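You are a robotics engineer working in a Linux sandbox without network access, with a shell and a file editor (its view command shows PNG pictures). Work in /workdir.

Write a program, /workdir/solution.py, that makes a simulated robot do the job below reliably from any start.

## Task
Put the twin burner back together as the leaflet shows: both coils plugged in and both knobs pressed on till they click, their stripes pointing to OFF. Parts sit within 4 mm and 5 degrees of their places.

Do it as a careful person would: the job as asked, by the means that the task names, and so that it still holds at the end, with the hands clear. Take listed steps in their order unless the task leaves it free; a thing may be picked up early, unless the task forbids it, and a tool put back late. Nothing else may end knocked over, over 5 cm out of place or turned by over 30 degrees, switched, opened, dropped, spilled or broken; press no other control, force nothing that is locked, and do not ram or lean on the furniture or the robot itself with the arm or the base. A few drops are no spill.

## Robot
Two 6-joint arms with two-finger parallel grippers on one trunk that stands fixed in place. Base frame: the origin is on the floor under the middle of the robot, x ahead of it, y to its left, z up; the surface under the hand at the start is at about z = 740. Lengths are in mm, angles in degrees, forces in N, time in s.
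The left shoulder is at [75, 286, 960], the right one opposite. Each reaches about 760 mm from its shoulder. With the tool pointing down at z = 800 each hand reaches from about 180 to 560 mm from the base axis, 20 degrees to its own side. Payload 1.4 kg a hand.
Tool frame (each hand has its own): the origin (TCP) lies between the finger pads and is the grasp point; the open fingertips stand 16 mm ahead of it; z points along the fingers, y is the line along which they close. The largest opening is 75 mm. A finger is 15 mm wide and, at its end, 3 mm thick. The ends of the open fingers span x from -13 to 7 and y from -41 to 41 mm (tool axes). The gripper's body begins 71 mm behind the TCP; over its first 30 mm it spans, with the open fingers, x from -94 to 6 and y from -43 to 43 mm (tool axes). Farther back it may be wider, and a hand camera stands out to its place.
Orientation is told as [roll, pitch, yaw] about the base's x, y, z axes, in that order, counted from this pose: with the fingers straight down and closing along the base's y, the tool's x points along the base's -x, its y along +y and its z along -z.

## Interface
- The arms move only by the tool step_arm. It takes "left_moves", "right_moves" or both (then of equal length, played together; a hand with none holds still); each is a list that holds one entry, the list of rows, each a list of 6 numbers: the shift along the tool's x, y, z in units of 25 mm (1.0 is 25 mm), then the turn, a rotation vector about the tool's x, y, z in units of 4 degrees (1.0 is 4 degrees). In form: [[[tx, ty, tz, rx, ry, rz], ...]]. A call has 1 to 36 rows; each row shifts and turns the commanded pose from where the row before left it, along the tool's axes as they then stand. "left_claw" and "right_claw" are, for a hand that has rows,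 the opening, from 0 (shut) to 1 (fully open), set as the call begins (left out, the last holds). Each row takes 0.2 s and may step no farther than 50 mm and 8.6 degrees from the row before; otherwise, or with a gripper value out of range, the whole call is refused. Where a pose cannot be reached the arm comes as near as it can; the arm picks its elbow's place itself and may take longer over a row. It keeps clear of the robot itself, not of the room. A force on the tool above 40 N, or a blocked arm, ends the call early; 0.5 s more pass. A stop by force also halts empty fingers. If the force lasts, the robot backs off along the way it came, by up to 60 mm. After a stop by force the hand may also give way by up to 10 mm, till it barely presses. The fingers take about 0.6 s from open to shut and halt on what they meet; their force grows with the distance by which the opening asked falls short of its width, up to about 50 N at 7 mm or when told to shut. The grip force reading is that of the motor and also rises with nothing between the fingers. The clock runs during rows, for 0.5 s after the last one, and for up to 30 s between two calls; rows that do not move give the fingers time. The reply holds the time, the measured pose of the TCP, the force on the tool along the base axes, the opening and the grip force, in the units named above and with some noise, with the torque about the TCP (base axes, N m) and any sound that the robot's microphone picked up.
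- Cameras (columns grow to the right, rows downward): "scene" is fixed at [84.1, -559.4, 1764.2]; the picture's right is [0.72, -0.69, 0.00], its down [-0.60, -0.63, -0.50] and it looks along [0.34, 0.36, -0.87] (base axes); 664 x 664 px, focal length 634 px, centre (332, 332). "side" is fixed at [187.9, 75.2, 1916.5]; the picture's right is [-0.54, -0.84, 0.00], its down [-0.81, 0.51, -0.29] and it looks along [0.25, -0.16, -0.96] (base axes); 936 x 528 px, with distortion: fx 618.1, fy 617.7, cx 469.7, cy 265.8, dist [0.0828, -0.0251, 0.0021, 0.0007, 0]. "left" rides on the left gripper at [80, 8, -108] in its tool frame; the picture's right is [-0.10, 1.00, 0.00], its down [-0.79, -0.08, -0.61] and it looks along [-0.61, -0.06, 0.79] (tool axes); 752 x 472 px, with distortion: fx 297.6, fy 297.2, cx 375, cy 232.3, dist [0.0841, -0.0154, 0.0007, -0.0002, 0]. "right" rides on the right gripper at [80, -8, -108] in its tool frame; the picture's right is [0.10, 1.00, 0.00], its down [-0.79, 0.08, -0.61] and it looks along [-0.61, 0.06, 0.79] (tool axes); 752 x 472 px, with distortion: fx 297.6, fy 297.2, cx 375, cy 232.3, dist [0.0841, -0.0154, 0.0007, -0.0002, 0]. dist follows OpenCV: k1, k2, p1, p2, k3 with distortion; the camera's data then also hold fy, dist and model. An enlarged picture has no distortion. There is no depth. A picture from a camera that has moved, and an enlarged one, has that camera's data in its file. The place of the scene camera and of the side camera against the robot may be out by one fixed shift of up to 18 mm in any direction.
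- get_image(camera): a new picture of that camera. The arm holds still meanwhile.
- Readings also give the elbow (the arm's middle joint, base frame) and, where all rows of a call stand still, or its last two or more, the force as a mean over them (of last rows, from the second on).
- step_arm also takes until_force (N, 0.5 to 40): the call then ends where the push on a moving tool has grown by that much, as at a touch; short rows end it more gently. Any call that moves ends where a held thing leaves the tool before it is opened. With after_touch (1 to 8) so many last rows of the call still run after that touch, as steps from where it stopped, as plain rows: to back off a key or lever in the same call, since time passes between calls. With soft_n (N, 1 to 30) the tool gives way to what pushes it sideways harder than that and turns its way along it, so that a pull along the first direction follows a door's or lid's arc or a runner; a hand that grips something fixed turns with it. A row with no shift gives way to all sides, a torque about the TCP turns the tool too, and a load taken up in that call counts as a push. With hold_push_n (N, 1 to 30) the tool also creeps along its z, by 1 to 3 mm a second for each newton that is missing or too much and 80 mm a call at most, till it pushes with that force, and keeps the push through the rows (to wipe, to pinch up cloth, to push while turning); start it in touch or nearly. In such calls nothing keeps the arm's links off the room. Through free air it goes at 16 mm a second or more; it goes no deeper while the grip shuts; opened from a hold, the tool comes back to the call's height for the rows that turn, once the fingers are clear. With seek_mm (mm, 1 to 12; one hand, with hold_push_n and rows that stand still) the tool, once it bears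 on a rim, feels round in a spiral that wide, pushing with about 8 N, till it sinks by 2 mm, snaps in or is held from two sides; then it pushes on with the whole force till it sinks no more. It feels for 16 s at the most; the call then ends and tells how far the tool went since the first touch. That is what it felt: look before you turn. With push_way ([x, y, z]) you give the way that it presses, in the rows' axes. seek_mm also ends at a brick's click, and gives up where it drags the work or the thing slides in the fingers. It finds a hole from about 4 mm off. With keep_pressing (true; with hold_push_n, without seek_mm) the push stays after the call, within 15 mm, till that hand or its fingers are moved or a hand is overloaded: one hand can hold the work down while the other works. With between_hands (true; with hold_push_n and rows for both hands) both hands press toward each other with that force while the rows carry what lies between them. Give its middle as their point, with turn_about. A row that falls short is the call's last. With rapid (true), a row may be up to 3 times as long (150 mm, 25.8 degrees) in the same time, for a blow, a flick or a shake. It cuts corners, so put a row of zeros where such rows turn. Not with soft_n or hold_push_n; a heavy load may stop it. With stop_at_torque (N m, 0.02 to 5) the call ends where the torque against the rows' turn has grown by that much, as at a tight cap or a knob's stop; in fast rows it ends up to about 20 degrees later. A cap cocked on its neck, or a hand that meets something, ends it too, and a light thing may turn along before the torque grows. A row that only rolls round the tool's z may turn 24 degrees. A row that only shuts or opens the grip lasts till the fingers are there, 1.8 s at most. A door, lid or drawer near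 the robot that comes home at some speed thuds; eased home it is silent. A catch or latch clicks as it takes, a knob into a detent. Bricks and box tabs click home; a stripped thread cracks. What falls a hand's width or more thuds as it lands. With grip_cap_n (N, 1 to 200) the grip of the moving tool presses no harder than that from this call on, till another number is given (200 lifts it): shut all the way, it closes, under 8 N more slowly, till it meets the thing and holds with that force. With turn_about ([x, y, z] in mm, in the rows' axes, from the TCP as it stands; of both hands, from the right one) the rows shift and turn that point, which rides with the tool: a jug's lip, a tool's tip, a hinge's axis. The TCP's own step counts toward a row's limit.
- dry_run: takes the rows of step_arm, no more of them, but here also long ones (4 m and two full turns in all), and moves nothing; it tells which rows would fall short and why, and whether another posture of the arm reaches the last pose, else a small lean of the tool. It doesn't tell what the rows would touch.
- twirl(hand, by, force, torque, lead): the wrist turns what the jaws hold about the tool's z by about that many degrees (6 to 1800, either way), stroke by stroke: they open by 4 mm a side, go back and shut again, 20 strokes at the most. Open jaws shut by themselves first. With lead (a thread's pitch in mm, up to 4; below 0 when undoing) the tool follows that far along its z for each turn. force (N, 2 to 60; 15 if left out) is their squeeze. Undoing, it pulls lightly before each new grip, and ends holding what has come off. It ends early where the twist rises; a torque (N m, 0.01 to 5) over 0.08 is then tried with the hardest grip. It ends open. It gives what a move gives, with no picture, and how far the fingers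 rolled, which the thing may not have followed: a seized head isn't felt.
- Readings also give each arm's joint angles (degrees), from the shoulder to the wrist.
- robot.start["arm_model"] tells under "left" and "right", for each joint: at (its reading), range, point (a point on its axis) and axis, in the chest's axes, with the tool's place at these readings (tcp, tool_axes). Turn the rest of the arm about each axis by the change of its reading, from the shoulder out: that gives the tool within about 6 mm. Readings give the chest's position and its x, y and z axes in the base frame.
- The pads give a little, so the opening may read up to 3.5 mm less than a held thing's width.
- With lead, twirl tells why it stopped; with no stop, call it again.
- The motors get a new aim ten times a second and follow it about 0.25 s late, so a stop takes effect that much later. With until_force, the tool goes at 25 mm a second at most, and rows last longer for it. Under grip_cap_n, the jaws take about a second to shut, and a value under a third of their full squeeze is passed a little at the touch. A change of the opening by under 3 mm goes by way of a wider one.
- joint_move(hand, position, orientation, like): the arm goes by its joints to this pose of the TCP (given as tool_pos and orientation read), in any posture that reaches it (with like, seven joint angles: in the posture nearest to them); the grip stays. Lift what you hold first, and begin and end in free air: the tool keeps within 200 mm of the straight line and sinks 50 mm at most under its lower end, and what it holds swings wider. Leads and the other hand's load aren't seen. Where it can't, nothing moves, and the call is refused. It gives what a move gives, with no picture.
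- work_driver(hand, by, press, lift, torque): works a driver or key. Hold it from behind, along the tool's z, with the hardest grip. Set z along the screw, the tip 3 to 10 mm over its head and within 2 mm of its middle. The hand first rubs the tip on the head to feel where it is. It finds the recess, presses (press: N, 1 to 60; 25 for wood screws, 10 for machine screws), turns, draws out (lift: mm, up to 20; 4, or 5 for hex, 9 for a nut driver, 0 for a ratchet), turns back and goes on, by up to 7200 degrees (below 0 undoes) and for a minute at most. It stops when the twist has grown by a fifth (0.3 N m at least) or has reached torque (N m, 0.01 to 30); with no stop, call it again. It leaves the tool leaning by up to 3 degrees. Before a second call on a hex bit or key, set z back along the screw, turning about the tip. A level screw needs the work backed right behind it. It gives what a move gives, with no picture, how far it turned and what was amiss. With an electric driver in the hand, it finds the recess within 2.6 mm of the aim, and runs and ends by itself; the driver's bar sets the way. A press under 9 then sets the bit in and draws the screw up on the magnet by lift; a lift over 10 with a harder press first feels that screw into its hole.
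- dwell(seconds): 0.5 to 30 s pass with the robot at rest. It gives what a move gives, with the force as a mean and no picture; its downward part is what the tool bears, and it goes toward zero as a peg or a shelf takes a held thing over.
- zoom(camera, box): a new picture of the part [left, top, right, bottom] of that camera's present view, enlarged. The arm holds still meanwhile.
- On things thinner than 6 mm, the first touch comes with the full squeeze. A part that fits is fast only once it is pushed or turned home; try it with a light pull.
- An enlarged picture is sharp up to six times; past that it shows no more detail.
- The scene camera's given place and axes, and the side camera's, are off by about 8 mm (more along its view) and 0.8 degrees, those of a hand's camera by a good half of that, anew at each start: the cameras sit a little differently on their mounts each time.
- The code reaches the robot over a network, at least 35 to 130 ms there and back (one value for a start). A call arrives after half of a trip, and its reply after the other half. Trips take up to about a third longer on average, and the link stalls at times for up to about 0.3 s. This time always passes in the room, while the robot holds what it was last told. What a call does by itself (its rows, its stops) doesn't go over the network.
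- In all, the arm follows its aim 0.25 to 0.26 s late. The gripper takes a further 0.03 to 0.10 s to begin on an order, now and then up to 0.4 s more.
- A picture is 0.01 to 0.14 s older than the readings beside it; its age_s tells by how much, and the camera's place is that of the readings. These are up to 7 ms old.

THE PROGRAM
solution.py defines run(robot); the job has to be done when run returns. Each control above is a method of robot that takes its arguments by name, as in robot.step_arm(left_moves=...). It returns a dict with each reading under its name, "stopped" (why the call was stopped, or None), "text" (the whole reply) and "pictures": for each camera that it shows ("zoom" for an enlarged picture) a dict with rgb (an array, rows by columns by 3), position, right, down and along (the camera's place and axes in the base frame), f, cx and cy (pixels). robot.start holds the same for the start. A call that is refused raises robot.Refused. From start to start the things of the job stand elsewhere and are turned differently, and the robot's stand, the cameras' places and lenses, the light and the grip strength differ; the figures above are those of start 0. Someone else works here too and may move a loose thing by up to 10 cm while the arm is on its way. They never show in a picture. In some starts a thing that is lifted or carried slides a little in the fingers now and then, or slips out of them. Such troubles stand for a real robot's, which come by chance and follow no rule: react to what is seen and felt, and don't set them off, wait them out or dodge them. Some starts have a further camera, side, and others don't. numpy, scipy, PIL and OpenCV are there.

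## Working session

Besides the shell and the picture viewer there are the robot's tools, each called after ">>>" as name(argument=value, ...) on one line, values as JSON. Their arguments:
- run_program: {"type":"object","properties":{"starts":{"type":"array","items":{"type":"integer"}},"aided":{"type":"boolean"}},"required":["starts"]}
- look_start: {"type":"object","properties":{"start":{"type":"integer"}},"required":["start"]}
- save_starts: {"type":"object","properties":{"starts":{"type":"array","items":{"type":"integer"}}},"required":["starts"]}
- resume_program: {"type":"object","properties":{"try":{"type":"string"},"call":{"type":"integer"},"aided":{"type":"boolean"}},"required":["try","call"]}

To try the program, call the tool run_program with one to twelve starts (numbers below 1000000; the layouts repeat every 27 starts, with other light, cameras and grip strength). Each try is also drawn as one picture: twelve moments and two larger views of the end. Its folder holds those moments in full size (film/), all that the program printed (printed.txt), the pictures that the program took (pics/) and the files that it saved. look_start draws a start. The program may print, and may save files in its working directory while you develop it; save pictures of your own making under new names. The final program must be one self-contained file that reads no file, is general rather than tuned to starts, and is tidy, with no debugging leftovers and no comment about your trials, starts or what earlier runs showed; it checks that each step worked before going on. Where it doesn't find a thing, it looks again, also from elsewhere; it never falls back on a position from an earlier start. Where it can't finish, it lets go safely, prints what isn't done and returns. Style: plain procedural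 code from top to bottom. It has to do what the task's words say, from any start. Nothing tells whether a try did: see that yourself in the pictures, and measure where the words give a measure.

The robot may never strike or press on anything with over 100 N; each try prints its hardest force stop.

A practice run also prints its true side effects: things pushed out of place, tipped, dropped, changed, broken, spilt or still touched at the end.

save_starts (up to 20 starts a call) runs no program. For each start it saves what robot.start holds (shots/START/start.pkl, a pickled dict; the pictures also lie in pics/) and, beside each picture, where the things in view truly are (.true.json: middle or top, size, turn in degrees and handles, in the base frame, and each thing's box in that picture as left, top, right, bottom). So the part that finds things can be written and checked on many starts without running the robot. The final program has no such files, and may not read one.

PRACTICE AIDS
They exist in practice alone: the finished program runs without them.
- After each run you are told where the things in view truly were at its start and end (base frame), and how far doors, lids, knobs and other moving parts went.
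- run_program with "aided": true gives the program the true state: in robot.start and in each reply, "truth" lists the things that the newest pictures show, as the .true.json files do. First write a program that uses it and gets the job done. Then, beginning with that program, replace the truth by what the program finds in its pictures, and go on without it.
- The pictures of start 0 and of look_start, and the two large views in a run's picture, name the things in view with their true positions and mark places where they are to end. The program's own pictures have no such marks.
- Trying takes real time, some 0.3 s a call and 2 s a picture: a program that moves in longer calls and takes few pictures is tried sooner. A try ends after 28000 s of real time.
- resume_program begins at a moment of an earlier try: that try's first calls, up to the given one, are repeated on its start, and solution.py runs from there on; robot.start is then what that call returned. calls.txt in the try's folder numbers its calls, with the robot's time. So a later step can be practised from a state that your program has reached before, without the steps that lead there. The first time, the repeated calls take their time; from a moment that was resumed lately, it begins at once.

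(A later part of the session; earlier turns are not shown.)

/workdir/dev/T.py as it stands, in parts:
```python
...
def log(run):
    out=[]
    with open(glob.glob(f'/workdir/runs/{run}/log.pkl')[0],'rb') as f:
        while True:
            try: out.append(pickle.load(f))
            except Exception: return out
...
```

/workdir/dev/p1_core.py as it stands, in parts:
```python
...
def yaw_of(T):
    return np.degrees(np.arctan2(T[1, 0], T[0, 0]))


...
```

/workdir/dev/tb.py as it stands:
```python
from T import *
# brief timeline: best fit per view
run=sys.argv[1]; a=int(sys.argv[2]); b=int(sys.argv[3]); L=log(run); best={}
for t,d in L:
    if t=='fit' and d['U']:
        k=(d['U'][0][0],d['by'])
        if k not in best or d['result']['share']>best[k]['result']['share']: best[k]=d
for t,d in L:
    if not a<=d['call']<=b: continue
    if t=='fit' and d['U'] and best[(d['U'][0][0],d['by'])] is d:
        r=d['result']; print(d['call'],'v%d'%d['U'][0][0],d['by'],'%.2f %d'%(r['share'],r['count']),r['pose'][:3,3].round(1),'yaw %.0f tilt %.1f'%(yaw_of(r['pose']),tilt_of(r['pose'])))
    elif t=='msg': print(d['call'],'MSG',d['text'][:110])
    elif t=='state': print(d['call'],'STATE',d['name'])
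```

View /tmp/v.png

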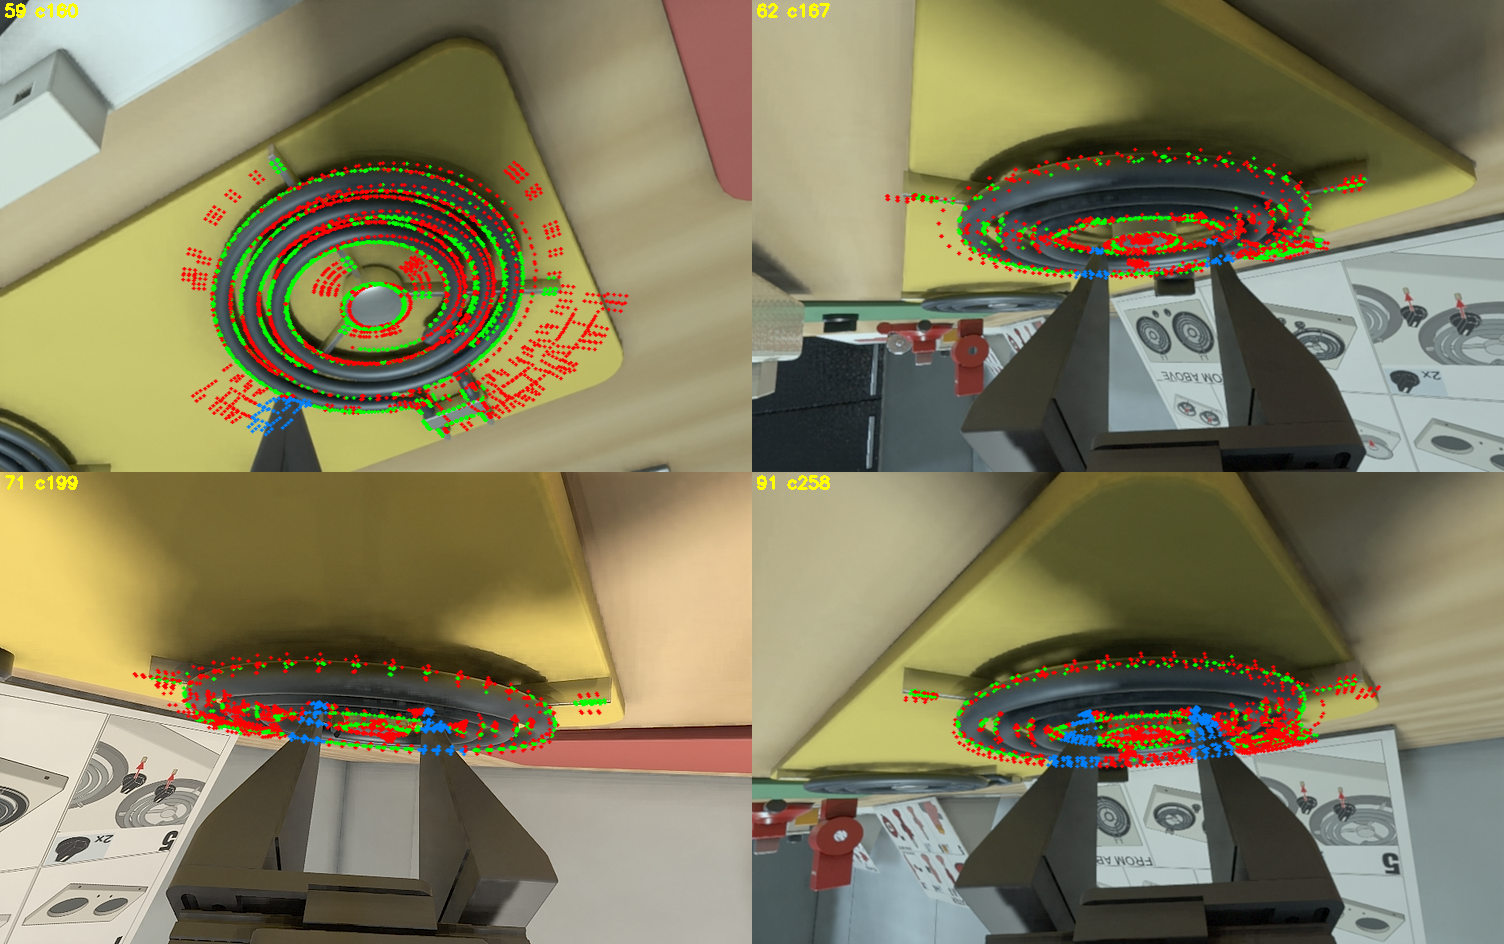

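```bash
cd /workdir/dev; ./py - <<'E'
from T import *
L=log('025_start67501')
for t,d in L:
    if t=='fit' and d['U'] and d['U'][0][0] in (62,66,71,84,91):
        r=d['result']; print(d['U'][0][0],'%.2f %d'%(r['share'],r['count']),r['pose'][:3,3].round(1),'yaw %.0f'%yaw_of(r['pose']), end=' | ')
E
echo; ./py tb.py 025_start11081 55 470 | cut -c1-150
```

```text
62 0.47 101 [625.9  28.1 743.8] yaw -1 | 62 0.32 69 [627.   21.2 741.9] yaw -2 | 62 0.30 65 [620.2  32.2 746. ] yaw -0 | 62 0.37 80 [625.9  28.4 743.8] yaw -1 | 62 0.36 78 [625.8  28.8 744.1] yaw -1 | 62 0.40 85 [625.7  27.2 742.9] yaw -3 | 62 0.35 76 [626.6  28.4 744.3] yaw 2 | 62 0.49 107 [625.9  28.4 744. ] yaw -0 | 62 0.37 80 [631.9  23.9 742.1] yaw 0 | 62 0.30 65 [620.   32.3 746.1] yaw -0 | 62 0.47 102 [625.9  28.4 744. ] yaw 0 | 62 0.50 108 [626.   28.1 743.9] yaw -0 | 62 0.48 103 [625.9  28.3 743.9] yaw -0 | 62 0.47 102 [625.9  28.3 744. ] yaw 0 | 66 0.46 100 [626.7  30.6 743.8] yaw -1 | 66 0.34 75 [632.5  27.  742.1] yaw -0 | 66 0.31 66 [622.7  33.7 745.5] yaw -1 | 66 0.41 89 [626.7  30.4 743.8] yaw -2 | 66 0.40 87 [626.6  31.  743.9] yaw -2 | 66 0.39 86 [626.6  29.6 743.1] yaw -2 | 66 0.39 86 [627.4  30.4 744.1] yaw 1 | 66 0.46 100 [626.7  30.6 743.8] yaw -1 | 66 0.37 80 [632.5  26.8 742.1] yaw -0 | 66 0.39 84 [626.3  31.  744. ] yaw -1 | 66 0.46 100 [626.7  30.6 743.8] yaw -1 | 66 0.49 106 [626.8  30.5 743.8] yaw -1 | 66 0.46 100 [626.7  30.6 743.8] yaw -1 | 66 0.45 99 [626.8  30.5 743.8] yaw -1 | 71 0.45 85 [632.5  30.  745.2] yaw -2 | 71 0.49 91 [634.9  33.  744.5] yaw -2 | 71 0.31 57 [630.7  23.  746.3] yaw -2 | 71 0.26 49 [632.4  29.8 745.2] yaw -2 | 71 0.26 49 [632.6  29.6 745.2] yaw -1 | 71 0.22 40 [632.4  29.8 745.6] yaw -1 | 71 0.21 39 [633.5  30.5 745.2] yaw -2 | 71 0.45 85 [632.5  30.  745.2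] yaw -2 | 71 0.47 88 [634.6  32.8 744.6] yaw -1 | 71 0.38 70 [630.9  25.1 746. ] yaw -3 | 71 0.47 88 [632.5  29.9 745.2] yaw -1 | 71 0.27 50 [632.6  29.7 745.2] yaw -1 | 71 0.48 89 [632.4  29.9 745.2] yaw -1 | 71 0.39 73 [632.6  30.  745.2] yaw -3 | 84 0.36 74 [649.1  28.3 742.9] yaw 14 | 84 0.29 59 [653.1  24.2 741.5] yaw 12 | 84 0.25 52 [645.7  35.8 744.7] yaw 15 | 84 0.27 56 [648.4  29.5 742.3] yaw 15 | 84 0.26 53 [649.8  26.7 743.4] yaw 12 | 84 0.33 69 [649.2  27.  741.8] yaw 12 | 84 0.36 73 [649.5  26.8 741.8] yaw 10 | 84 0.26 55 [649.7  28.1 743.8] yaw 15 | 84 0.34 70 [649.1  28.3 742.9] yaw 14 | 84 0.37 77 [649.4  27.3 742.5] yaw 13 | 84 0.27 55 [647.8  31.3 743.8] yaw 15 | 84 0.36 73 [648.4  29.1 742.7] yaw 13 | 84 0.36 73 [649.1  28.2 742.9] yaw 14 | 84 0.38 78 [649.4  27.1 741.9] yaw 11 | 84 0.36 76 [649.5  28.1 743.1] yaw 15 | 91 0.41 78 [627.9  37.6 743.2] yaw 14 | 91 0.25 47 [631.5  30.  741.2] yaw 13 | 91 0.20 37 [624.1  44.1 747.4] yaw 14 | 91 0.29 53 [628.2  37.  742.9] yaw 14 | 91 0.36 71 [627.6  37.8 743.2] yaw 14 | 91 0.36 69 [627.3  38.2 742.3] yaw 13 | 91 0.41 80 [627.3  38.2 742.4] yaw 11 | 91 0.28 52 [628.4  36.9 744.2] yaw 15 | 91 0.42 80 [627.8  37.7 743.1] yaw 14 | 91 0.28 53 [630.3  32.4 741.7] yaw 13 | 91 0.21 39 [624.8  43.9 747.4] yaw 10 | 91 0.31 58 [628.   37.3 742.7] yaw 15 | 91 0.39 74 [627.7  38.  743.3] yaw 13 | 91 0.43 82 [627.3  38.3 742.5] yaw 11 | 91 0.35 66 [628.2  37.3 743.5] yaw 16 | 
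55 v21 track_base 0.90 269 [314.6  63.6 797.7] yaw 0 tilt 0.1
56 v22 find_laid 0.95 124 [312.8 165.5 779.5] yaw 0 tilt 0.4
56 MSG inspect bowl 1 1.0 [-1.1  1.1  1.3 -0.3  0.2 -0. ]
56 STATE n1
60 v24 measure 0.89 101 [ 238.1 -376.9  748.2] yaw 0 tilt 0.8
63 v25 measure 0.92 101 [ 240.7 -377.9  748.2] yaw 0 tilt 0.6
65 v26 measure 0.91 97 [ 242.2 -376.3  747.9] yaw 0 tilt 0.4
67 v27 measure 0.94 90 [ 243.4 -375.2  747.7] yaw 0 tilt 0.5
67 MSG pick off bowl [-0.1 -0.7  0.6 -0.  -0.   0.3] q [ -7.1  16.3 137.5  28.7  91.3  21.3]
70 v28 measure 0.92 91 [ 245.1 -372.4  775.8] yaw 1 tilt 4.1
70 MSG hold bowl 0.9 7.8 [ 2.8  1.9  5.8 -3.9 -0.2 -0. ] w 13.5
72 MSG FAIL bowl a move was cut short: stopped in row 3 (right hand): the held thing left the tool; the commanded pos
76 v29 measure 0.16 19 [ 269.8 -355.5  759.8] yaw -0 tilt 0.4
78 v31 measure 0.85 102 [ 282.  -328.8  745.4] yaw 0 tilt 2.2
81 v32 measure 0.91 106 [ 285.  -324.8  748.4] yaw -0 tilt 0.2
83 v33 measure 0.86 94 [ 286.4 -324.3  747.7] yaw -0 tilt 0.4
87 v34 measure 0.89 83 [ 285.3 -324.4  747.8] yaw -0 tilt 0.4
87 MSG pick off bowl [ 2.8  0.3  0.5  0.2 -0.4  0.2] q [ 10.   18.6 133.8  29.7  90.6   8.5]
90 v35 measure 0.86 86 [ 286.1 -321.   777.3] yaw 0 tilt 4.3
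90 MSG hold bowl 0.9 8.7 [-0.7  2.6  7.4 -3.8 -0.2 -0. ] w 13.1
94 v36 measure 0.94 93 [307.6 -38.  824.7] yaw 16 tilt 0.5
94 MSG hold bowl 0.9 0.8 [ 0.2 -0.   0.6 -0.4  0.1 -0. ] w 13.1
94 v36 track_base 0.97 73 [317.9  63.2 797.3] yaw 0 tilt 0.1
96 v37 measure 0.92 91 [312.1 -42.1 799. ] yaw 15 tilt 1.3
96 MSG hold bowl 0.9 0.3 [ 0.1  0.1 -0.1  0.1  0.2 -0. ] w 13.0
96 v37 track_base 0.97 106 [317.4  63.4 797.4] yaw 0 tilt 0.2
100 MSG lay bowl [-0.6  0.6  3.5  0.3 -0.2 -0.1] drop 1.0
104 v38 track_base 0.81 145 [315.5  62.1 796.9] yaw 0 tilt 0.4
105 v39 find_laid 0.92 117 [315.2 -39.2 778.2] yaw 0 tilt 1.0
105 MSG inspect bowl -1 0.9 [-0.7 -0.6  1.5  0.6 -0.5  0. ]
105 STATE n2
109 v41 measure 0.84 117 [497.8 436.3 755.9] yaw -0 tilt 1.1
112 v42 measure 0.83 106 [500.1 435.6 753.4] yaw -0 tilt 0.2
114 v43 measure 0.86 102 [500.4 435.3 753. ] yaw -0 tilt 0.4
118 v44 measure 0.83 93 [500.9 435.6 752.5] yaw -0 tilt 0.5
118 MSG pick off ring [-2.1  0.3 -0.6 -0.1  0.1 -0.2] q [-8.6 65.8 53.  63.  86.9  3.8]
121 v45 measure 0.88 89 [499.4 436.  771.8] yaw -0 tilt 0.3
121 MSG hold ring 0.9 2.2 [ 2.1  0.3 -0.1  0.6  0.3  0. ] w 16.0
124 v46 measure 0.85 83 [310.  164.3 824.9] yaw -30 tilt 1.9
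124 MSG hold ring 0.8 2.6 [ 1.2 -0.3  1.9 -0.   1.1 -0. ] w 15.6
124 v46 track_base 0.80 115 [317.   61.3 798.5] yaw 0 tilt 0.2
126 v47 measure 0.89 87 [313.7 164.3 807. ] yaw -30 tilt 0.5
126 MSG hold ring 0.9 0.9 [-0.2  0.4  0.6 -0.3 -0.2  0. ] w 15.6
126 v47 track_base 0.89 108 [316.8  61.6 797.9] yaw -0 tilt 0.2
128 v48 measure 0.92 91 [315.3 166.6 804.5] yaw -30 tilt 0.3
128 MSG hold ring 0.9 0.8 [-0.1  0.5  0.6 -0.1 -0.3  0. ] w 15.6
128 v48 track_base 0.89 107 [318.6  63.4 797.7] yaw 0 tilt 0.3
133 MSG lay ring [-0.5 -0.7  4.  -0.2 -0.2 -0.2] drop 5.0
138 v49 track_base 0.85 200 [315.9  65.3 797.1] yaw 0 tilt 0.3
139 v50 find_laid 1.00 48 [315.3 167.  777.6] yaw 0 tilt 0.3
139 MSG inspect ring 1 0.9 [ 0.5  0.9  1.4 -0.  -0.   0. ]
139 STATE n3
143 v52 measure 0.93 91 [ 458.  -292.8  747.9] yaw -0 tilt 0.8
146 v53 measure 0.92 106 [ 463.2 -289.8  747.3] yaw -0 tilt 0.8
148 v54 measure 0.91 93 [ 464.3 -286.6  746.7] yaw -0 tilt 0.7
151 v55 measure 0.88 77 [ 464.1 -286.1  746.5] yaw -0 tilt 0.6
151 MSG pick off ring [-2.2 -0.4 -1.1 -0.3 -0.2  0.1] q [12.  52.6 79.1 50.2 91.3 10.6]
154 v56 measure 0.93 70 [ 458.1 -286.9  761.9] yaw -0 tilt 1.1
154 MSG hold ring 0.9 2.6 [ 2.5 -0.2  0.2  0.   0.1 -0. ] w 16.6
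157 v57 measure 0.86 59 [302.5 -36.4 829.7] yaw 16 tilt 1.2
157 MSG hold ring 0.9 0.3 [ 0.1  0.1 -0.3 -0.1  0.  -0. ] w 16.6
157 v57 track_base 0.65 89 [314.8  65.5 797.7] yaw 0 tilt 0.4
159 v58 measure 0.93 64 [306.4 -39.3 809.2] yaw 16 tilt 1.0
159 MSG hold ring 0.9 0.1 [-0.  -0.1  0.  -0.  -0.   0. ] w 16.6
159 v58 track_base 0.82 76 [317.3  63.9 797.9] yaw 0 tilt 0.3
161 v59 measure 0.96 65 [312.  -39.1 803.9] yaw 15 tilt 0.4
161 MSG hold ring 1.0 0.1 [ 0.   0.  -0.1  0.  -0.1 -0. ] w 16.6
161 v59 track_base 0.84 75 [316.8  64.6 797.6] yaw 0 tilt 0.4
166 MSG lay ring [-0.7 -1.2  6.2 -0.1  0.1  1.6] drop 5.0
170 v60 track_base 0.88 143 [317.4  60.9 796.9] yaw 0 tilt 0.3
171 v61 find_laid 1.00 48 [317.5 -40.1 776.8] yaw 0 tilt 0.3
171 MSG inspect ring -1 0.8 [ 1.  -2.3  2.8  0.5  0.3 -0. ]
174 v62 find_laid 0.72 67 [317.3 -38.5 799.5] yaw 0 tilt 0.9
174 MSG draw sees 0.7 [-1.2  4.   0.1  0.1 -0.  -0. ]
178 MSG draw [-3.2 -3.6 -3.6 -0.5 -0.   0. ] [-0.4  0.9  0. ]
182 MSG draw [-3.2 -4.4 -3.5 -0.5 -0.   1.3] [-0.4  0.9  0. ]
186 v63 track_base 0.88 141 [317.9  61.6 797. ] yaw 0 tilt 0.4
187 v64 find_laid 1.00 48 [317.7 -38.4 776.9] yaw 0 tilt 0.4
187 MSG inspect ring -1 0.7 [ 0.9 -2.2  2.7  0.5  0.1 -0. ]
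190 v65 find_laid 0.73 68 [316.6 -37.5 799.3] yaw 0 tilt 0.9
190 MSG draw sees 0.7 [-1.9  3.2 -0.1  0.1  0.1 -0. ]
194 MSG draw [-3.2 -3.9 -3.4 -0.6  0.1  1. ] [-0.4  0.9  0. ]
198 MSG draw [-2.4 -3.7 -2.6 -0.5 -0.1  1.1] [-0.4  0.9  0. ]
202 v66 track_base 0.86 140 [317.9  61.6 796.9] yaw 0 tilt 0.4
203 v67 find_laid 1.00 48 [317.7 -38.4 776.9] yaw 0 tilt 0.4
203 MSG inspect ring -1 0.7 [ 0.9 -2.3  2.9  0.4  0.2 -0. ]
206 v68 find_laid 0.75 68 [316.3 -38.3 798.8] yaw 0 tilt 0.9
206 MSG draw sees 0.8 [-2.2  2.5 -0.7  0.2  0.  -0. ]
210 MSG draw [-4.1 -4.4 -4.1 -1.  -0.   0.8] [-0.4  0.9  0. ]
214 MSG draw [-2.1 -3.6 -2.4 -0.7 -0.3  0.6] [-0.4  0.9  0. ]
218 v69 track_base 0.88 143 [317.8  61.4 796.9] yaw 0 tilt 0.4
219 v70 find_laid 1.00 48 [317.7 -38.5 776.8] yaw 0 tilt 0.4
219 MSG inspect ring -1 0.9 [ 0.4 -3.2  3.3  1.2  0.1 -0. ]
222 v71 find_laid 0.72 72 [316.2 -38.5 799.8] yaw 0 tilt 1.5
222 MSG draw sees 0.7 [-1.8  3.4 -0.1 -0.1  0.1 -0. ]
224 MSG draw [ 0.   0.8 -0.6  0.8  0.5 -0.4] [-0.1  1.   0. ]
228 MSG draw [-4.9 -5.  -4.2 -0.7  0.4 -0.3] [-0.1  1.   0. ]
232 v72 track_base 0.88 141 [317.8  61.4 796.9] yaw 0 tilt 0.5
233 v73 find_laid 1.00 48 [317.8 -38.3 776.6] yaw 0 tilt 0.5
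233 MSG inspect ring -1 0.7 [ 0.8 -2.4  3.   0.5  0.2 -0. ]
236 v74 find_laid 0.74 70 [316.4 -37.9 799.3] yaw 0 tilt 1.0
236 MSG draw sees 0.7 [-2.1  2.9 -0.1  0.1  0.  -0. ]
240 MSG draw [-3.8 -4.  -3.5 -0.6  0.1  0.8] [-0.3  1.   0. ]
244 MSG draw [-3.4 -4.6 -3.8 -1.   0.1 -0.3] [-0.3  1.   0. ]
248 v75 track_base 0.88 141 [316.   62.3 797. ] yaw 0 tilt 0.6
249 v76 find_laid 1.00 48 [316.  -37.4 776.5] yaw 0 tilt 0.6
249 MSG inspect ring -1 0.9 [ 0.5 -3.2  3.3  1.2  0.2 -0. ]
252 v77 find_laid 0.70 66 [316.6 -38.5 799.9] yaw 0 tilt 1.5
252 MSG draw sees 0.7 [ 0.2  2.3  0.2 -0.2  0.   0. ]
256 MSG draw [-4.6 -4.9 -4.  -0.4  0.9  1.3] [-0.1  1.   0. ]
260 MSG draw [-2.5 -3.1 -3.7 -0.5 -0.   0.9] [-0.1  1.   0. ]
261 MSG FAIL ring the ring does not sit right
266 v78 measure 0.66 86 [314.4 -41.7 807. ] yaw 0 tilt 1.6
268 v79 measure 0.58 73 [316.2 -42.2 799.8] yaw -0 tilt 2.0
270 v80 measure 0.66 76 [316.6 -41.9 799. ] yaw -0 tilt 1.2
273 v81 measure 0.60 64 [316.5 -40.7 798.8] yaw -0 tilt 1.0
273 MSG pick off ring [ 3.6 -6.7  9.1  0.2  0.1 -0.1] q [ 33.8  37.9  89.6  54.5  90.7 -12.3]
274 MSG FAIL ring the fingers missed the ring
280 v82 measure 0.71 93 [314.2 -41.6 807.5] yaw 0 tilt 1.5
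282 v83 measure 0.63 73 [314.5 -36.  800.8] yaw 0 tilt 2.6
284 v84 measure 0.56 60 [314.7 -35.7 800.6] yaw 0 tilt 3.0
291 v85 measure 0.60 58 [314.5 -36.5 800.2] yaw 0 tilt 3.4
291 MSG pick off ring [-1.6 -1.7 -2.3 -0.8 -0.4  0.2] q [57.2 39.1 88.9 54.5 91.8 10.6]
294 v86 measure 0.56 53 [309.7 -38.  816.5] yaw -1 tilt 8.0
294 MSG hold ring 0.6 8.6 [0. 0. 0. 0. 0. 0.] w 16.4
298 v87 measure 0.53 55 [313.2 -35.1 803.7] yaw -28 tilt 20.0
298 MSG hold ring 0.5 31.6 [0. 0. 0. 0. 0. 0.] w 16.4
298 v87 track_base 0.62 82 [317.6  63.7 797.4] yaw 0 tilt 0.3
300 v88 measure 0.61 62 [315.2 -39.1 796.2] yaw -30 tilt 9.3
300 MSG hold ring 0.6 15.2 [0. 0. 0. 0. 0. 0.] w 16.4
300 v88 track_base 0.81 87 [317.3  63.8 797.5] yaw 0 tilt 0.4
302 v89 measure 0.67 65 [317.4 -41.5 797.2] yaw -30 tilt 4.9
302 MSG hold ring 0.7 9.0 [0. 0. 0. 0. 0. 0.] w 16.4
302 v89 track_base 0.78 77 [317.6  64.4 797.4] yaw 0 tilt 0.3
307 MSG lay ring [-1.5 -2.3  6.4 -0.2 -0.   0.4] drop 5.0
311 v90 track_base 0.88 142 [315.8  61.9 796.8] yaw 0 tilt 0.4
312 v91 find_laid 1.00 48 [315.7 -38.  776.6] yaw 0 tilt 0.4
312 MSG inspect ring -1 0.8 [-2.  -2.7  2.5  1.1 -1.1  0. ]
315 v92 find_laid 0.53 56 [311.9 -37.3 799. ] yaw 0 tilt 1.8
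315 MSG draw sees 0.5 [-1.8  3.6  0.1 -0.1 -0.   0. ]
319 MSG draw [-0.9 -0.4 -1.1 -1.3 -2.4  0.6] [0.6 0.8 0. ]
323 MSG draw [-2.1 -2.3 -2.5 -0.1 -0.  -0.9] [0.6 0.8 0. ]
327 v93 track_base 0.90 144 [317.7  61.4 797.1] yaw 0 tilt 0.4
328 v94 find_laid 1.00 48 [317.5 -38.5 776.9] yaw 0 tilt 0.4
328 MSG inspect ring -1 0.9 [-2.1 -3.3  3.4  1.2 -0.8  0. ]
331 v95 find_laid 0.64 68 [311.7 -36.9 800.4] yaw 0 tilt 1.8
331 MSG draw sees 0.6 [-3.7  5.   0.3  0.2  0.4 -0. ]
333 MSG draw [-0.5  0.3 -0.1  0.  -0.4  0.2] [0.5 0.8 0. ]
337 MSG draw [-2.6 -3.6 -3.5 -0.7 -0.2 -1.2] [0.5 0.8 0. ]
341 v96 track_base 0.91 148 [318.3  61.3 797.2] yaw 0 tilt 0.4
342 v97 find_laid 1.00 48 [317.9 -38.5 777. ] yaw 0 tilt 0.4
342 MSG inspect ring -1 0.8 [-1.8 -1.8  2.2  0.7 -1.3  0. ]
345 v98 find_laid 0.60 64 [312.  -36.3 799.3] yaw 0 tilt 1.7
345 MSG draw sees 0.6 [-4.1  4.3  0.4 -0.1  0.1 -0. ]
347 MSG draw [0.4 0.6 0.1 1.7 1.5 0.2] [0.7 0.7 0. ]
351 MSG draw [-4.1 -4.6 -4.8 -0.8  0.6  1.2] [0.7 0.7 0. ]
355 v99 track_base 0.90 144 [318.2  61.5 797.1] yaw 0 tilt 0.4
356 v100 find_laid 1.00 48 [318.  -38.3 776.8] yaw 0 tilt 0.4
356 MSG inspect ring -1 0.9 [-1.8 -2.8  3.3  1.  -0.7  0. ]
359 v101 find_laid 0.55 59 [312.1 -36.7 799.6] yaw 0 tilt 1.6
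359 MSG draw sees 0.6 [-3.9  4.6 -0.4 -0.   0.1 -0. ]
363 MSG draw [-1.4  0.1 -0.7 -1.4 -2.5  0.8] [0.5 0.8 0. ]
367 MSG draw [-2.4 -3.5 -2.8 -0.6 -0.1 -1. ] [0.5 0.8 0. ]
371 v102 track_base 0.88 140 [316.5  62.4 797.4] yaw 0 tilt 0.6
372 v103 find_laid 1.00 48 [316.4 -37.2 776.9] yaw 0 tilt 0.6
372 MSG inspect ring -1 0.9 [-1.8 -2.9  3.3  1.1 -0.5  0. ]
375 v104 find_laid 0.69 72 [311.8 -36.3 800.6] yaw 0 tilt 1.9
375 MSG draw sees 0.7 [-2.8  3.9  0.6  0.2  0.3 -0. ]
377 MSG draw [-0.   0.6  0.4  0.2 -0.4  0.1] [0.5 0.9 0. ]
381 MSG draw [-2.8 -3.8 -3.  -0.7  0.2  1.2] [0.5 0.9 0. ]
385 v105 track_base 0.91 146 [318.3  61.2 797.1] yaw 0 tilt 0.5
386 v106 find_laid 1.00 48 [318.2 -38.5 776.7] yaw 0 tilt 0.5
386 MSG inspect ring -1 0.9 [-1.9 -2.8  3.5  1.  -0.7  0. ]
389 v107 find_laid 0.63 68 [311.8 -36.1 800.6] yaw 0 tilt 1.8
389 MSG draw sees 0.6 [-4.3  5.4  0.6  0.2  0.3 -0. ]
393 MSG draw [-2.5 -2.6 -3.4 -0.4 -0.3 -0.4] [0.6 0.8 0. ]
397 MSG draw [-3.1 -4.1 -3.  -0.6  0.5  0.8] [0.6 0.8 0. ]
398 MSG FAIL ring the ring does not sit right
403 v108 measure 0.73 97 [313.4 -42.  807.2] yaw -0 tilt 1.3
405 v109 measure 0.83 96 [311.1 -35.7 803.3] yaw 0 tilt 1.8
407 v110 measure 0.86 91 [312.4 -35.3 802.8] yaw 0 tilt 1.7
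410 v111 measure 0.85 73 [311.3 -34.7 802.5] yaw 0 tilt 1.8
410 MSG pick off ring [ 0.2  0.8  0.4  0.3 -0.3  0.1] q [57.5 38.6 89.1 53.8 91.  11. ]
413 v112 measure 0.90 75 [308.6 -37.8 818.3] yaw 0 tilt 1.4
413 MSG hold ring 0.9 0.9 [ 0.4  0.7 -0.2  0.1  0.2 -0. ] w 16.4
417 v113 measure 0.93 69 [311.  -34.7 830.6] yaw -30 tilt 0.3
417 MSG hold ring 0.9 0.3 [ 0.2  0.   0.1  0.   0.2 -0. ] w 16.4
417 v113 track_base 0.60 89 [317.6  63.5 797.3] yaw 0 tilt 0.3
419 v114 measure 0.97 71 [310.9 -41.2 807.1] yaw -30 tilt 0.5
419 MSG hold ring 1.0 0.1 [ 0.1 -0.1  0.1  0.  -0.   0. ] w 16.4
419 v114 track_base 0.82 82 [317.1  63.8 797.6] yaw 0 tilt 0.3
421 v115 measure 0.96 70 [312.7 -39.6 803.8] yaw -30 tilt 0.4
421 MSG hold ring 1.0 0.0 [ 0. -0. -0. -0. -0.  0.] w 16.4
421 v115 track_base 0.79 77 [316.6  65.  797.3] yaw 0 tilt 0.4
426 MSG lay ring [-1.6 -2.3  6.1  0.1  0.1  0.2] drop 5.0
431 v116 track_base 0.88 142 [317.7  60.9 796.7] yaw 0 tilt 0.3
432 v117 find_laid 1.00 48 [317.7 -38.9 776.6] yaw 0 tilt 0.3
432 MSG inspect ring -1 0.9 [ 0.1 -4.   3.5  1.3 -0.1 -0. ]
435 v118 find_laid 0.72 70 [316.  -39.5 799.5] yaw 0 tilt 1.5
435 MSG draw sees 0.7 [-1.7  3.5 -0.4 -0.2  0.1 -0. ]
437 MSG draw [ 0.8 -0.9 -0.8  1.   0.9 -1. ] [-0.  1.  0.]
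439 MSG draw [-0.9 -0.7 -0.6  0.   0.2  0.1] [-0.  1.  0.]
443 v119 track_base 0.88 141 [315.3  62.3 796.7] yaw 1 tilt 0.3
444 v120 find_laid 1.00 48 [315.9 -37.4 776.6] yaw 1 tilt 0.3
444 MSG inspect ring -1 0.9 [-0.3 -0.3  1.8  0.2 -0.1 -0. ]
444 STATE n4
448 v122 measure 0.64 240 [539.4 193.9 749.1] yaw 0 tilt 2.6
451 v123 measure 0.61 196 [540.2 196.9 748.6] yaw 0 tilt 0.8
453 v124 measure 0.62 179 [540.5 195.4 748.7] yaw 0 tilt 0.5
457 v125 measure 0.66 180 [540.3 195.4 748.5] yaw 0 tilt 0.4
457 MSG pick off coil [ 1.2  0.6  1.8  0.2 -0.5  0. ] q [12.4 53.8 75.7 36.1 91.1  9.9]
460 v126 measure 0.62 154 [544.1 194.4 769.2] yaw 0 tilt 0.3
460 MSG hold coil 0.6 1.5 [-0.3  1.4  0.1 -0.5  0.1  0.2] w 24.9
463 v127 measure 0.83 206 [292.4 162.7 837.5] yaw 1 tilt 0.3
463 MSG hold coil 0.8 0.8 [ 0.6  0.  -0.5  0.1  0.   0. ] w 24.9
463 v127 track_base 0.92 123 [317.   63.2 797.9] yaw 0 tilt 0.4
465 v128 measure 0.78 193 [297.3 162.8 821.1] yaw 0 tilt 0.4
465 MSG hold coil 0.8 0.1 [ 0.  -0.  -0.1 -0.   0.   0. ] w 24.9
465 v128 track_base 0.88 122 [318.2  64.5 797.3] yaw 0 tilt 0.4
468 v129 measure 0.74 184 [298.5 164.9 814.1] yaw 0 tilt 0.5
468 MSG hold coil 0.7 0.1 [-0.1  0.   0.1 -0.   0.  -0. ] w 24.9
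468 v129 line_up 0.72 208 [298.6 165.  814. ] yaw 0 tilt 0.6
468 v129 track_base 0.91 153 [318.4  64.4 797.3] yaw 0 tilt 0.4
468 MSG off [-19.    0.    7.3  -0.   -0.4  -0. ] miss 0.9
```

```bash
cd /workdir/dev; cat p1_core.py
```

```text
"""Puts the twin burner together: drip bowls, trim rings, coils, knobs.

Things are found and measured by fitting their edges in the hand cameras' pictures.
Poses are 4 x 4 matrices in the robot's base frame, in mm.
"""
import itertools

import cv2
import numpy as np

TABLE, BOARD, DECK = 740.0, 748.0, 797.5
HANDS = ('left', 'right')


class Failure(Exception):
    """A step did not work."""


# ---------------------------------------------------------------- geometry

def unit(v):
    v = np.asarray(v, float)
    return v / (np.linalg.norm(v, axis=-1, keepdims=True) + 1e-12)


def frame(R=np.eye(3), p=(0, 0, 0)):
    T = np.eye(4)
    T[:3, :3], T[:3, 3] = R, p
    return T


def inverse(T):
    return frame(T[:3, :3].T, -T[:3, :3].T @ T[:3, 3])


def apply(T, P):
    return np.asarray(P, float) @ T[:3, :3].T + T[:3, 3]


def turn(v):
    return cv2.Rodrigues(np.array(v, float))[0]


def turn_vector(R):
    v = np.array([R[2, 1] - R[1, 2], R[0, 2] - R[2, 0], R[1, 0] - R[0, 1]]) / 2
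    sin, cos = np.linalg.norm(v), (np.trace(R) - 1) / 2
    return v * np.arctan2(sin, cos) / max(sin, 1e-12) if cos > -0.9 else cv2.Rodrigues(R)[0].ravel()


def squared_up(columns):
    u, _, vt = np.linalg.svd(np.array(columns, float).T)
    return u @ vt


def spin(yaw):
    return turn([0, 0, np.radians(yaw)])


def pointing(yaw, lean=0.0, roll=0.0):
    """Tool axes: fingers down, then leaning away from the hand's camera, which looks along yaw."""
    return spin(yaw) @ turn([0, -np.radians(lean), 0]) @ turn([np.radians(roll), 0, 0]) @ np.diag([-1.0, 1.0, -1.0])


def yaw_of(T):
    return np.degrees(np.arctan2(T[1, 0], T[0, 0]))


def tilt_of(T):
    return np.degrees(np.arccos(np.clip(T[2, 2], -1, 1)))


def wrap(angle):
    return (angle + 180) % 360 - 180


def shifted(T, by):
    return frame(T[:3, :3], T[:3, 3] + by)


def nudged(T, x, pivot):
    R = turn(np.radians(x[3:6]))
    return frame(R, pivot - R @ pivot + x[:3]) @ T


def gap(A, B):
    """Shift (mm) and turn (degrees) that lead from pose A to pose B."""
    return np.r_[B[:3, 3] - A[:3, 3], np.degrees(turn_vector(B[:3, :3] @ A[:3, :3].T))]


def between(A, B, share):
    return nudged(A, gap(A, B) * share, A[:3, 3])


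def least_squares(residuals, x, rounds=6):
    """Gauss-Newton steps in which residuals far over 2 count less."""
    for _ in range(rounds):
        r = residuals(x)
        J = np.stack([(residuals(x + 0.01 * d) - r) / 0.01 for d in np.eye(len(x))], 1)
        w = 1 / np.sqrt(1 + (r / 2) ** 2)
        x = x - np.linalg.solve(J.T @ (J * w[:, None]), J.T @ (w * r))
    return x


# ---------------------------------------------------------------- the arms

JOINTS = [0, 1, 3, 4, 5, 6]
SLACK = np.radians([0.4, 0.55, 0.5, 1.05, 0.95, 0.78])     # how far friction lets each unloaded joint trail its aim
STIFFNESS = np.array([80, 80, 80, 11, 11, 11.0])           # N m per radian
STRAIGHT = np.radians(18)                                  # the elbow's reading with the arm stretched out
LEAST_STEP = np.radians(0.3)                               # a joint that breaks loose goes at least so far
WEIGHT = dict(bowl=1.6, ring=1.0, coil=2.9, knob=0.1)


def read_pose(reply, hand):
    roll, pitch, yaw = reply[hand + '_orientation']
    return frame(pointing(yaw, -pitch, roll), reply[hand + '_tool_pos'])


def camera_pose(picture):
    return frame(squared_up([picture['right'], picture['down'], picture['along']]), picture['position'])


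def make_arm(robot, hand):
    model, picture = robot.start['arm_model'][hand], robot.start['pictures'][hand]
    chest = np.array(robot.start['chest position'], float)
    mount = inverse(read_pose(robot.start, hand)) @ camera_pose(picture)
    arm = dict(robot=robot, hand=hand, side=1 if hand == 'left' else -1,
               at=np.radians(model['at'])[JOINTS], range=np.radians(model['range'])[JOINTS],
               points=np.array(model['point'])[JOINTS] + chest, axes=unit(model['axis'])[JOINTS],
               tool=frame(squared_up(model['tool_axes']), model['tcp'] + chest),
               offset=np.zeros(6), sag=np.zeros(6),
               told_mount=mount, seen_mount=mount, mount=mount, lens=make_lens(picture), learnt=np.zeros((2, 6)),
               aim_known=True, load=None, snapped=False)
    arm['range'][2, 0] = STRAIGHT
    take_readings(arm, robot.start)
    arm['aim'] = arm['q']
    return arm


def make_arms(robot):
    arms = [make_arm(robot, hand) for hand in HANDS]
    arms[0]['other'], arms[1]['other'] = arms[1], arms[0]
    return arms


def chain(arm, q):
    """The tool's pose and the joints' axes and points at these angles."""
    R, p, axes, points = np.eye(3), np.zeros(3), [], []
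    for axis, point, angle in zip(arm['axes'], arm['points'], q - arm['at']):
        axes.append(R @ axis)
        points.append(R @ point + p)
        R = R @ turn(axis * angle)
        p = points[-1] - R @ point
    return frame(R, p) @ arm['tool'], np.array(axes), np.array(points)


def torques(axes, points, weight, place, borne_by=6):
    lever = (place - points) / 1000
    return weight * (lever[:, 0] * axes[:, 1] - lever[:, 1] * axes[:, 0]) * (np.arange(6) < borne_by)


def own_torques(T, axes, points):
    """What the arm's own weight puts on each joint."""
    return torques(axes, points, 13, points[2], 2) + torques(axes, points, 10, points[3], 3) + torques(axes, points, 10, apply(T, [-44, 0, -110]))


def true_chain(arm, q):
    """The same as the arm truly stands: each joint is off by a fixed angle and sags under its load."""
    return chain(arm, q + arm['offset'] + arm['sag'] * own_torques(*chain(arm, q)))


def leads(arm, q):
    """How far each joint's aim must lie from it to turn it down (first row) or up, against friction and the load."""
    T, axes, points = chain(arm, q)
    load = torques(axes, points, WEIGHT[arm['load']], apply(T, arm['held'][:3, 3])) if arm['load'] else 0
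    friction = SLACK + 0.15 * np.abs(own_torques(T, axes, points) + load) / STIFFNESS
    return np.array([-friction, friction]) - load / STIFFNESS + arm['learnt']


def tool_pose(arm, q=None):
    return true_chain(arm, arm['q'] if q is None else q)[0]


def jacobian(axes, points, at):
    return np.vstack([np.cross(axes, at - points).T, np.degrees(axes.T)])


def solve(arm, goal, q, kinematics=true_chain):
    """Joint readings near q that put the tool at the goal, or as near as it gets, and how far they miss it."""
    weight, low, high = np.array([1, 1, 1, 3, 3, 3.0]), np.minimum(arm['range'][:, 0], q), np.maximum(arm['range'][:, 1], q)
    for _ in range(25):
        T, axes, points = kinematics(arm, q)
        error = gap(T, goal) * weight
        if np.abs(error).max() < 0.01:
            break
        J = jacobian(axes, points, T[:3, 3]) * weight[:, None]
        step = np.linalg.solve(J.T @ J + 9 * np.eye(6), J.T @ error)
        J = J * ~((q <= low) & (step < 0) | (q >= high) & (step > 0))
        step = np.linalg.solve(J.T @ J + 9 * np.eye(6), J.T @ error)
        q = np.clip(q + step * min(1, 0.5 / (np.abs(step).max() + 1e-9)), low, high)
    return q, np.abs(error).max()


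def bearing(arm, p):
    d = np.asarray(p)[:2] - arm['points'][0, :2]
    return np.degrees(np.arctan2(d[1], d[0]))


def distance(arm, p):
    return np.linalg.norm(np.asarray(p)[:2] - arm['points'][0, :2])


def posture(arm, goal, margin=5.0):
    """Joint readings for a tool pose, or None if it lies out of easy reach."""
    home, q, wrist = arm['tool'], arm['at'].copy(), apply(goal, [-44, 0, -150])
    if np.hypot(distance(arm, wrist), wrist[2] - arm['points'][1, 2]) > 630:
        return None
    swing = wrap(bearing(arm, apply(goal, [-44, 0, -200])) - bearing(arm, apply(home, [-44, 0, -200])))
    twist = wrap(np.degrees(np.arctan2(-goal[0, 1], goal[1, 1]) - np.arctan2(-home[0, 1], home[1, 1])) - swing)
    q[[0, 5]] += np.radians([swing, twist]) * np.sign(arm['axes'][[0, 5], 2])
    q[5] = np.radians(wrap(np.degrees(q[5])))
    q, miss = solve(arm, goal, np.clip(q, *arm['range'].T))
    room = np.degrees(np.minimum(q - arm['range'][:, 0], arm['range'][:, 1] - q))
    return q if miss < 0.3 and room.min() > margin and room[2] > margin + 5 else None


def take_readings(arm, reply):
    """Joint angles that agree with both the joints' readings and the finer reading of the tool's pose."""
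    hand = arm['hand']
    q = np.radians(reply[hand + '_joint angles'])[JOINTS]
    T, axes, points = chain(arm, q)
    J = jacobian(axes, points, T[:3, 3])
    arm['q'] = q + np.linalg.solve(J.T @ J + 700 * np.eye(6), J.T @ gap(T, read_pose(reply, hand)))
    arm['width'], arm['reply'] = reply[hand + '_width'], reply
    arm['snapped'] |= 'snap' in str(reply.get('heard'))


def rows_between(A, B):
    size = gap(A, B)
    count = int(max(np.linalg.norm(size[:3]) / 48, np.linalg.norm(size[3:]) / 8.3)) + 1
    poses = [between(A, B, k / count) for k in range(count + 1)]
    steps = [inverse(a) @ b for a, b in zip(poses, poses[1:])]
    return [np.r_[T[:3, 3] / 25, np.degrees(turn_vector(T[:3, :3])) / 4].tolist() for T in steps]


def send(arm, rows, opening=None, **options):
    if opening is not None:
        options[arm['hand'] + '_claw'] = float(np.clip(opening / 75, 0, 1))
    reply = arm['robot'].step_arm(**{arm['hand'] + '_moves': [rows]}, **options)
    for each in (arm, arm['other']):
        take_readings(each, reply)
        if 'commanded pose is now the measured' in reply['text']:
            each['aim'], each['aim_known'] = each['q'], 'force' not in reply['stopped']
    if 'out of reach' in reply['text']:
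        arm['aim'], arm['aim_known'], reply['stopped'] = arm['q'], False, 'out of reach'
    return reply


def aim_at(arm, aim, **options):
    rows, arm['aim'] = rows_between(chain(arm, arm['aim'])[0], chain(arm, aim)[0]), aim
    return send(arm, rows + [[0.0] * 6] * 2, **options)


def relax(arm):
    """Takes away whatever push the arm exerts."""
    return aim_at(arm, arm['q'] + leads(arm, arm['q']).mean(0))


def checked(reply):
    if reply['stopped']:
        raise Failure('a move was cut short: %s' % reply['stopped'])
    return reply


def reset_aim(arm):
    """In free air: makes the present pose the commanded one."""
    hand, reply = arm['hand'], arm['reply']
    arm['aim'], arm['aim_known'] = arm['q'], True
    take_readings(arm, arm['robot'].joint_move(hand=hand, position=reply[hand + '_tool_pos'], orientation=reply[hand + '_orientation'],
                                               like=reply[hand + '_joint angles']))


def play(arm, path, still=2, opening=None, free=True, **options):
    """Runs through a list of joint readings, aiming ahead of each joint by what friction holds it back."""
    before = at = arm['q']
    rows, way = [], np.zeros(6, int)
    for q in path:
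        moves = np.abs(q - at) > np.radians(0.08)
        way = np.where(moves, q > at, way)
        aim = np.where(moves, q + leads(arm, q)[way, range(6)], arm['aim'])
        aim = np.clip(aim, arm['range'][:, 0] + 0.005, arm['range'][:, 1] - 0.005)
        rows += rows_between(chain(arm, arm['aim'])[0], chain(arm, aim)[0])
        arm['aim'], at = aim, np.where(moves, q, at)
    rows += [[0.0] * 6] * still
    for k in range(0, len(rows), 36):
        reply = send(arm, rows[k:k + 36], opening if k == 0 else None, **options)
        if reply['stopped']:
            return reply
    if np.linalg.norm(gap(tool_pose(arm), tool_pose(arm, at))[:3]) > 30:
        return dict(relax(arm), stopped='the hand was held back')
    if free:
        learn_lead(arm, before, at, way)
    return reply


def learn_lead(arm, before, wanted, way):
    trail, lead, learnt = arm['aim'] - arm['q'], leads(arm, arm['q']), arm['learnt']
    learnt += 0.7 * (trail - np.clip(trail, lead[0] - 2 * LEAST_STEP, lead[1] + 2 * LEAST_STEP))
    for j, surprise in enumerate(trail - leads(arm, arm['q'])[way, range(6)]):
        slow = LEAST_STEP * 0.9 < abs(wanted[j] - before[j]) < np.radians(8)
        if slow and (abs(arm['q'][j] - before[j]) > np.radians(0.1) or (surprise > 0) == way[j]):
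            learnt[:, j] += 0.2 * surprise
            learnt[way[j], j] += 0.35 * surprise
    np.clip(learnt, -np.radians(1.2), np.radians(1.2), out=learnt)


def eased(count):
    s = np.arange(1, count + 1) / count
    return (s + s * s * (3 - 2 * s) * 2) / 3


def glide(arm, goal, step=12.0, **options):
    """Moves the tool in a straight line."""
    start, q, path = tool_pose(arm), arm['q'], []
    size = gap(start, goal)
    for share in eased(int(max(np.linalg.norm(size[:3]) / step, np.linalg.norm(size[3:]) / 4)) + 1):
        q = solve(arm, between(start, goal, share), q)[0]
        path.append(q)
    return play(arm, path, **options)


def swing(arm, q_goal, floor=0.0, **options):
    """Moves by the joints, with the tool's height changing evenly and not under the floor."""
    q_start, path = arm['q'], []
    z_start, z_goal = tool_pose(arm)[2, 3], tool_pose(arm, q_goal)[2, 3]
    poses = [tool_pose(arm, q_start + (q_goal - q_start) * s) for s in np.linspace(0, 1, 7)]
    steps = np.array([gap(a, b) for a, b in zip(poses, poses[1:])])
    count = int(max(np.linalg.norm(steps[:, :3], axis=1).sum() / 33, np.linalg.norm(steps[:, 3:], axis=1).sum() / 6)) + 2
    for share in eased(count)[:-1]:
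        q = q_start + (q_goal - q_start) * share
        T = tool_pose(arm, q)
        T[2, 3] = max(z_start + (z_goal - z_start) * share, floor)
        path.append(solve(arm, T, q)[0])
    return play(arm, path + [q_goal], **options)


def miss_of(arm, goal, point, weight):
    return gap(tool_pose(arm) @ frame(p=point), goal @ frame(p=point)) * weight


def settle(arm, goal, point, weight, within, tries, free=True):
    """Brings a point of the tool to its goal by steps of the few joints that serve best."""
    for _ in range(tries):
        error = miss_of(arm, goal, point, weight)
        if np.linalg.norm(error) < within:
            break
        T, axes, points = true_chain(arm, arm['q'])
        J = jacobian(axes, points, apply(T, point)) * np.array(weight)[:, None]
        best, least = None, 0.9 * error @ error
        for used in map(np.array, itertools.product((0, 1), repeat=6)):
            step = np.linalg.solve((J * used).T @ (J * used) + 100 * np.eye(6), (J * used).T @ error)
            step = used * np.sign(step) * np.maximum(np.abs(step), LEAST_STEP)
            cost = np.sum((error - J @ step) ** 2) + np.sum((J * used * np.radians(0.1)) ** 2)
            if cost < least:
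                best, least = step, cost
        if best is None:
            break
        checked(play(arm, [arm['q'] + best], free=free))


def set_opening(arm, opening, rows=4, **options):
    return send(arm, [[0.0] * 6] * rows, opening, **options)
```

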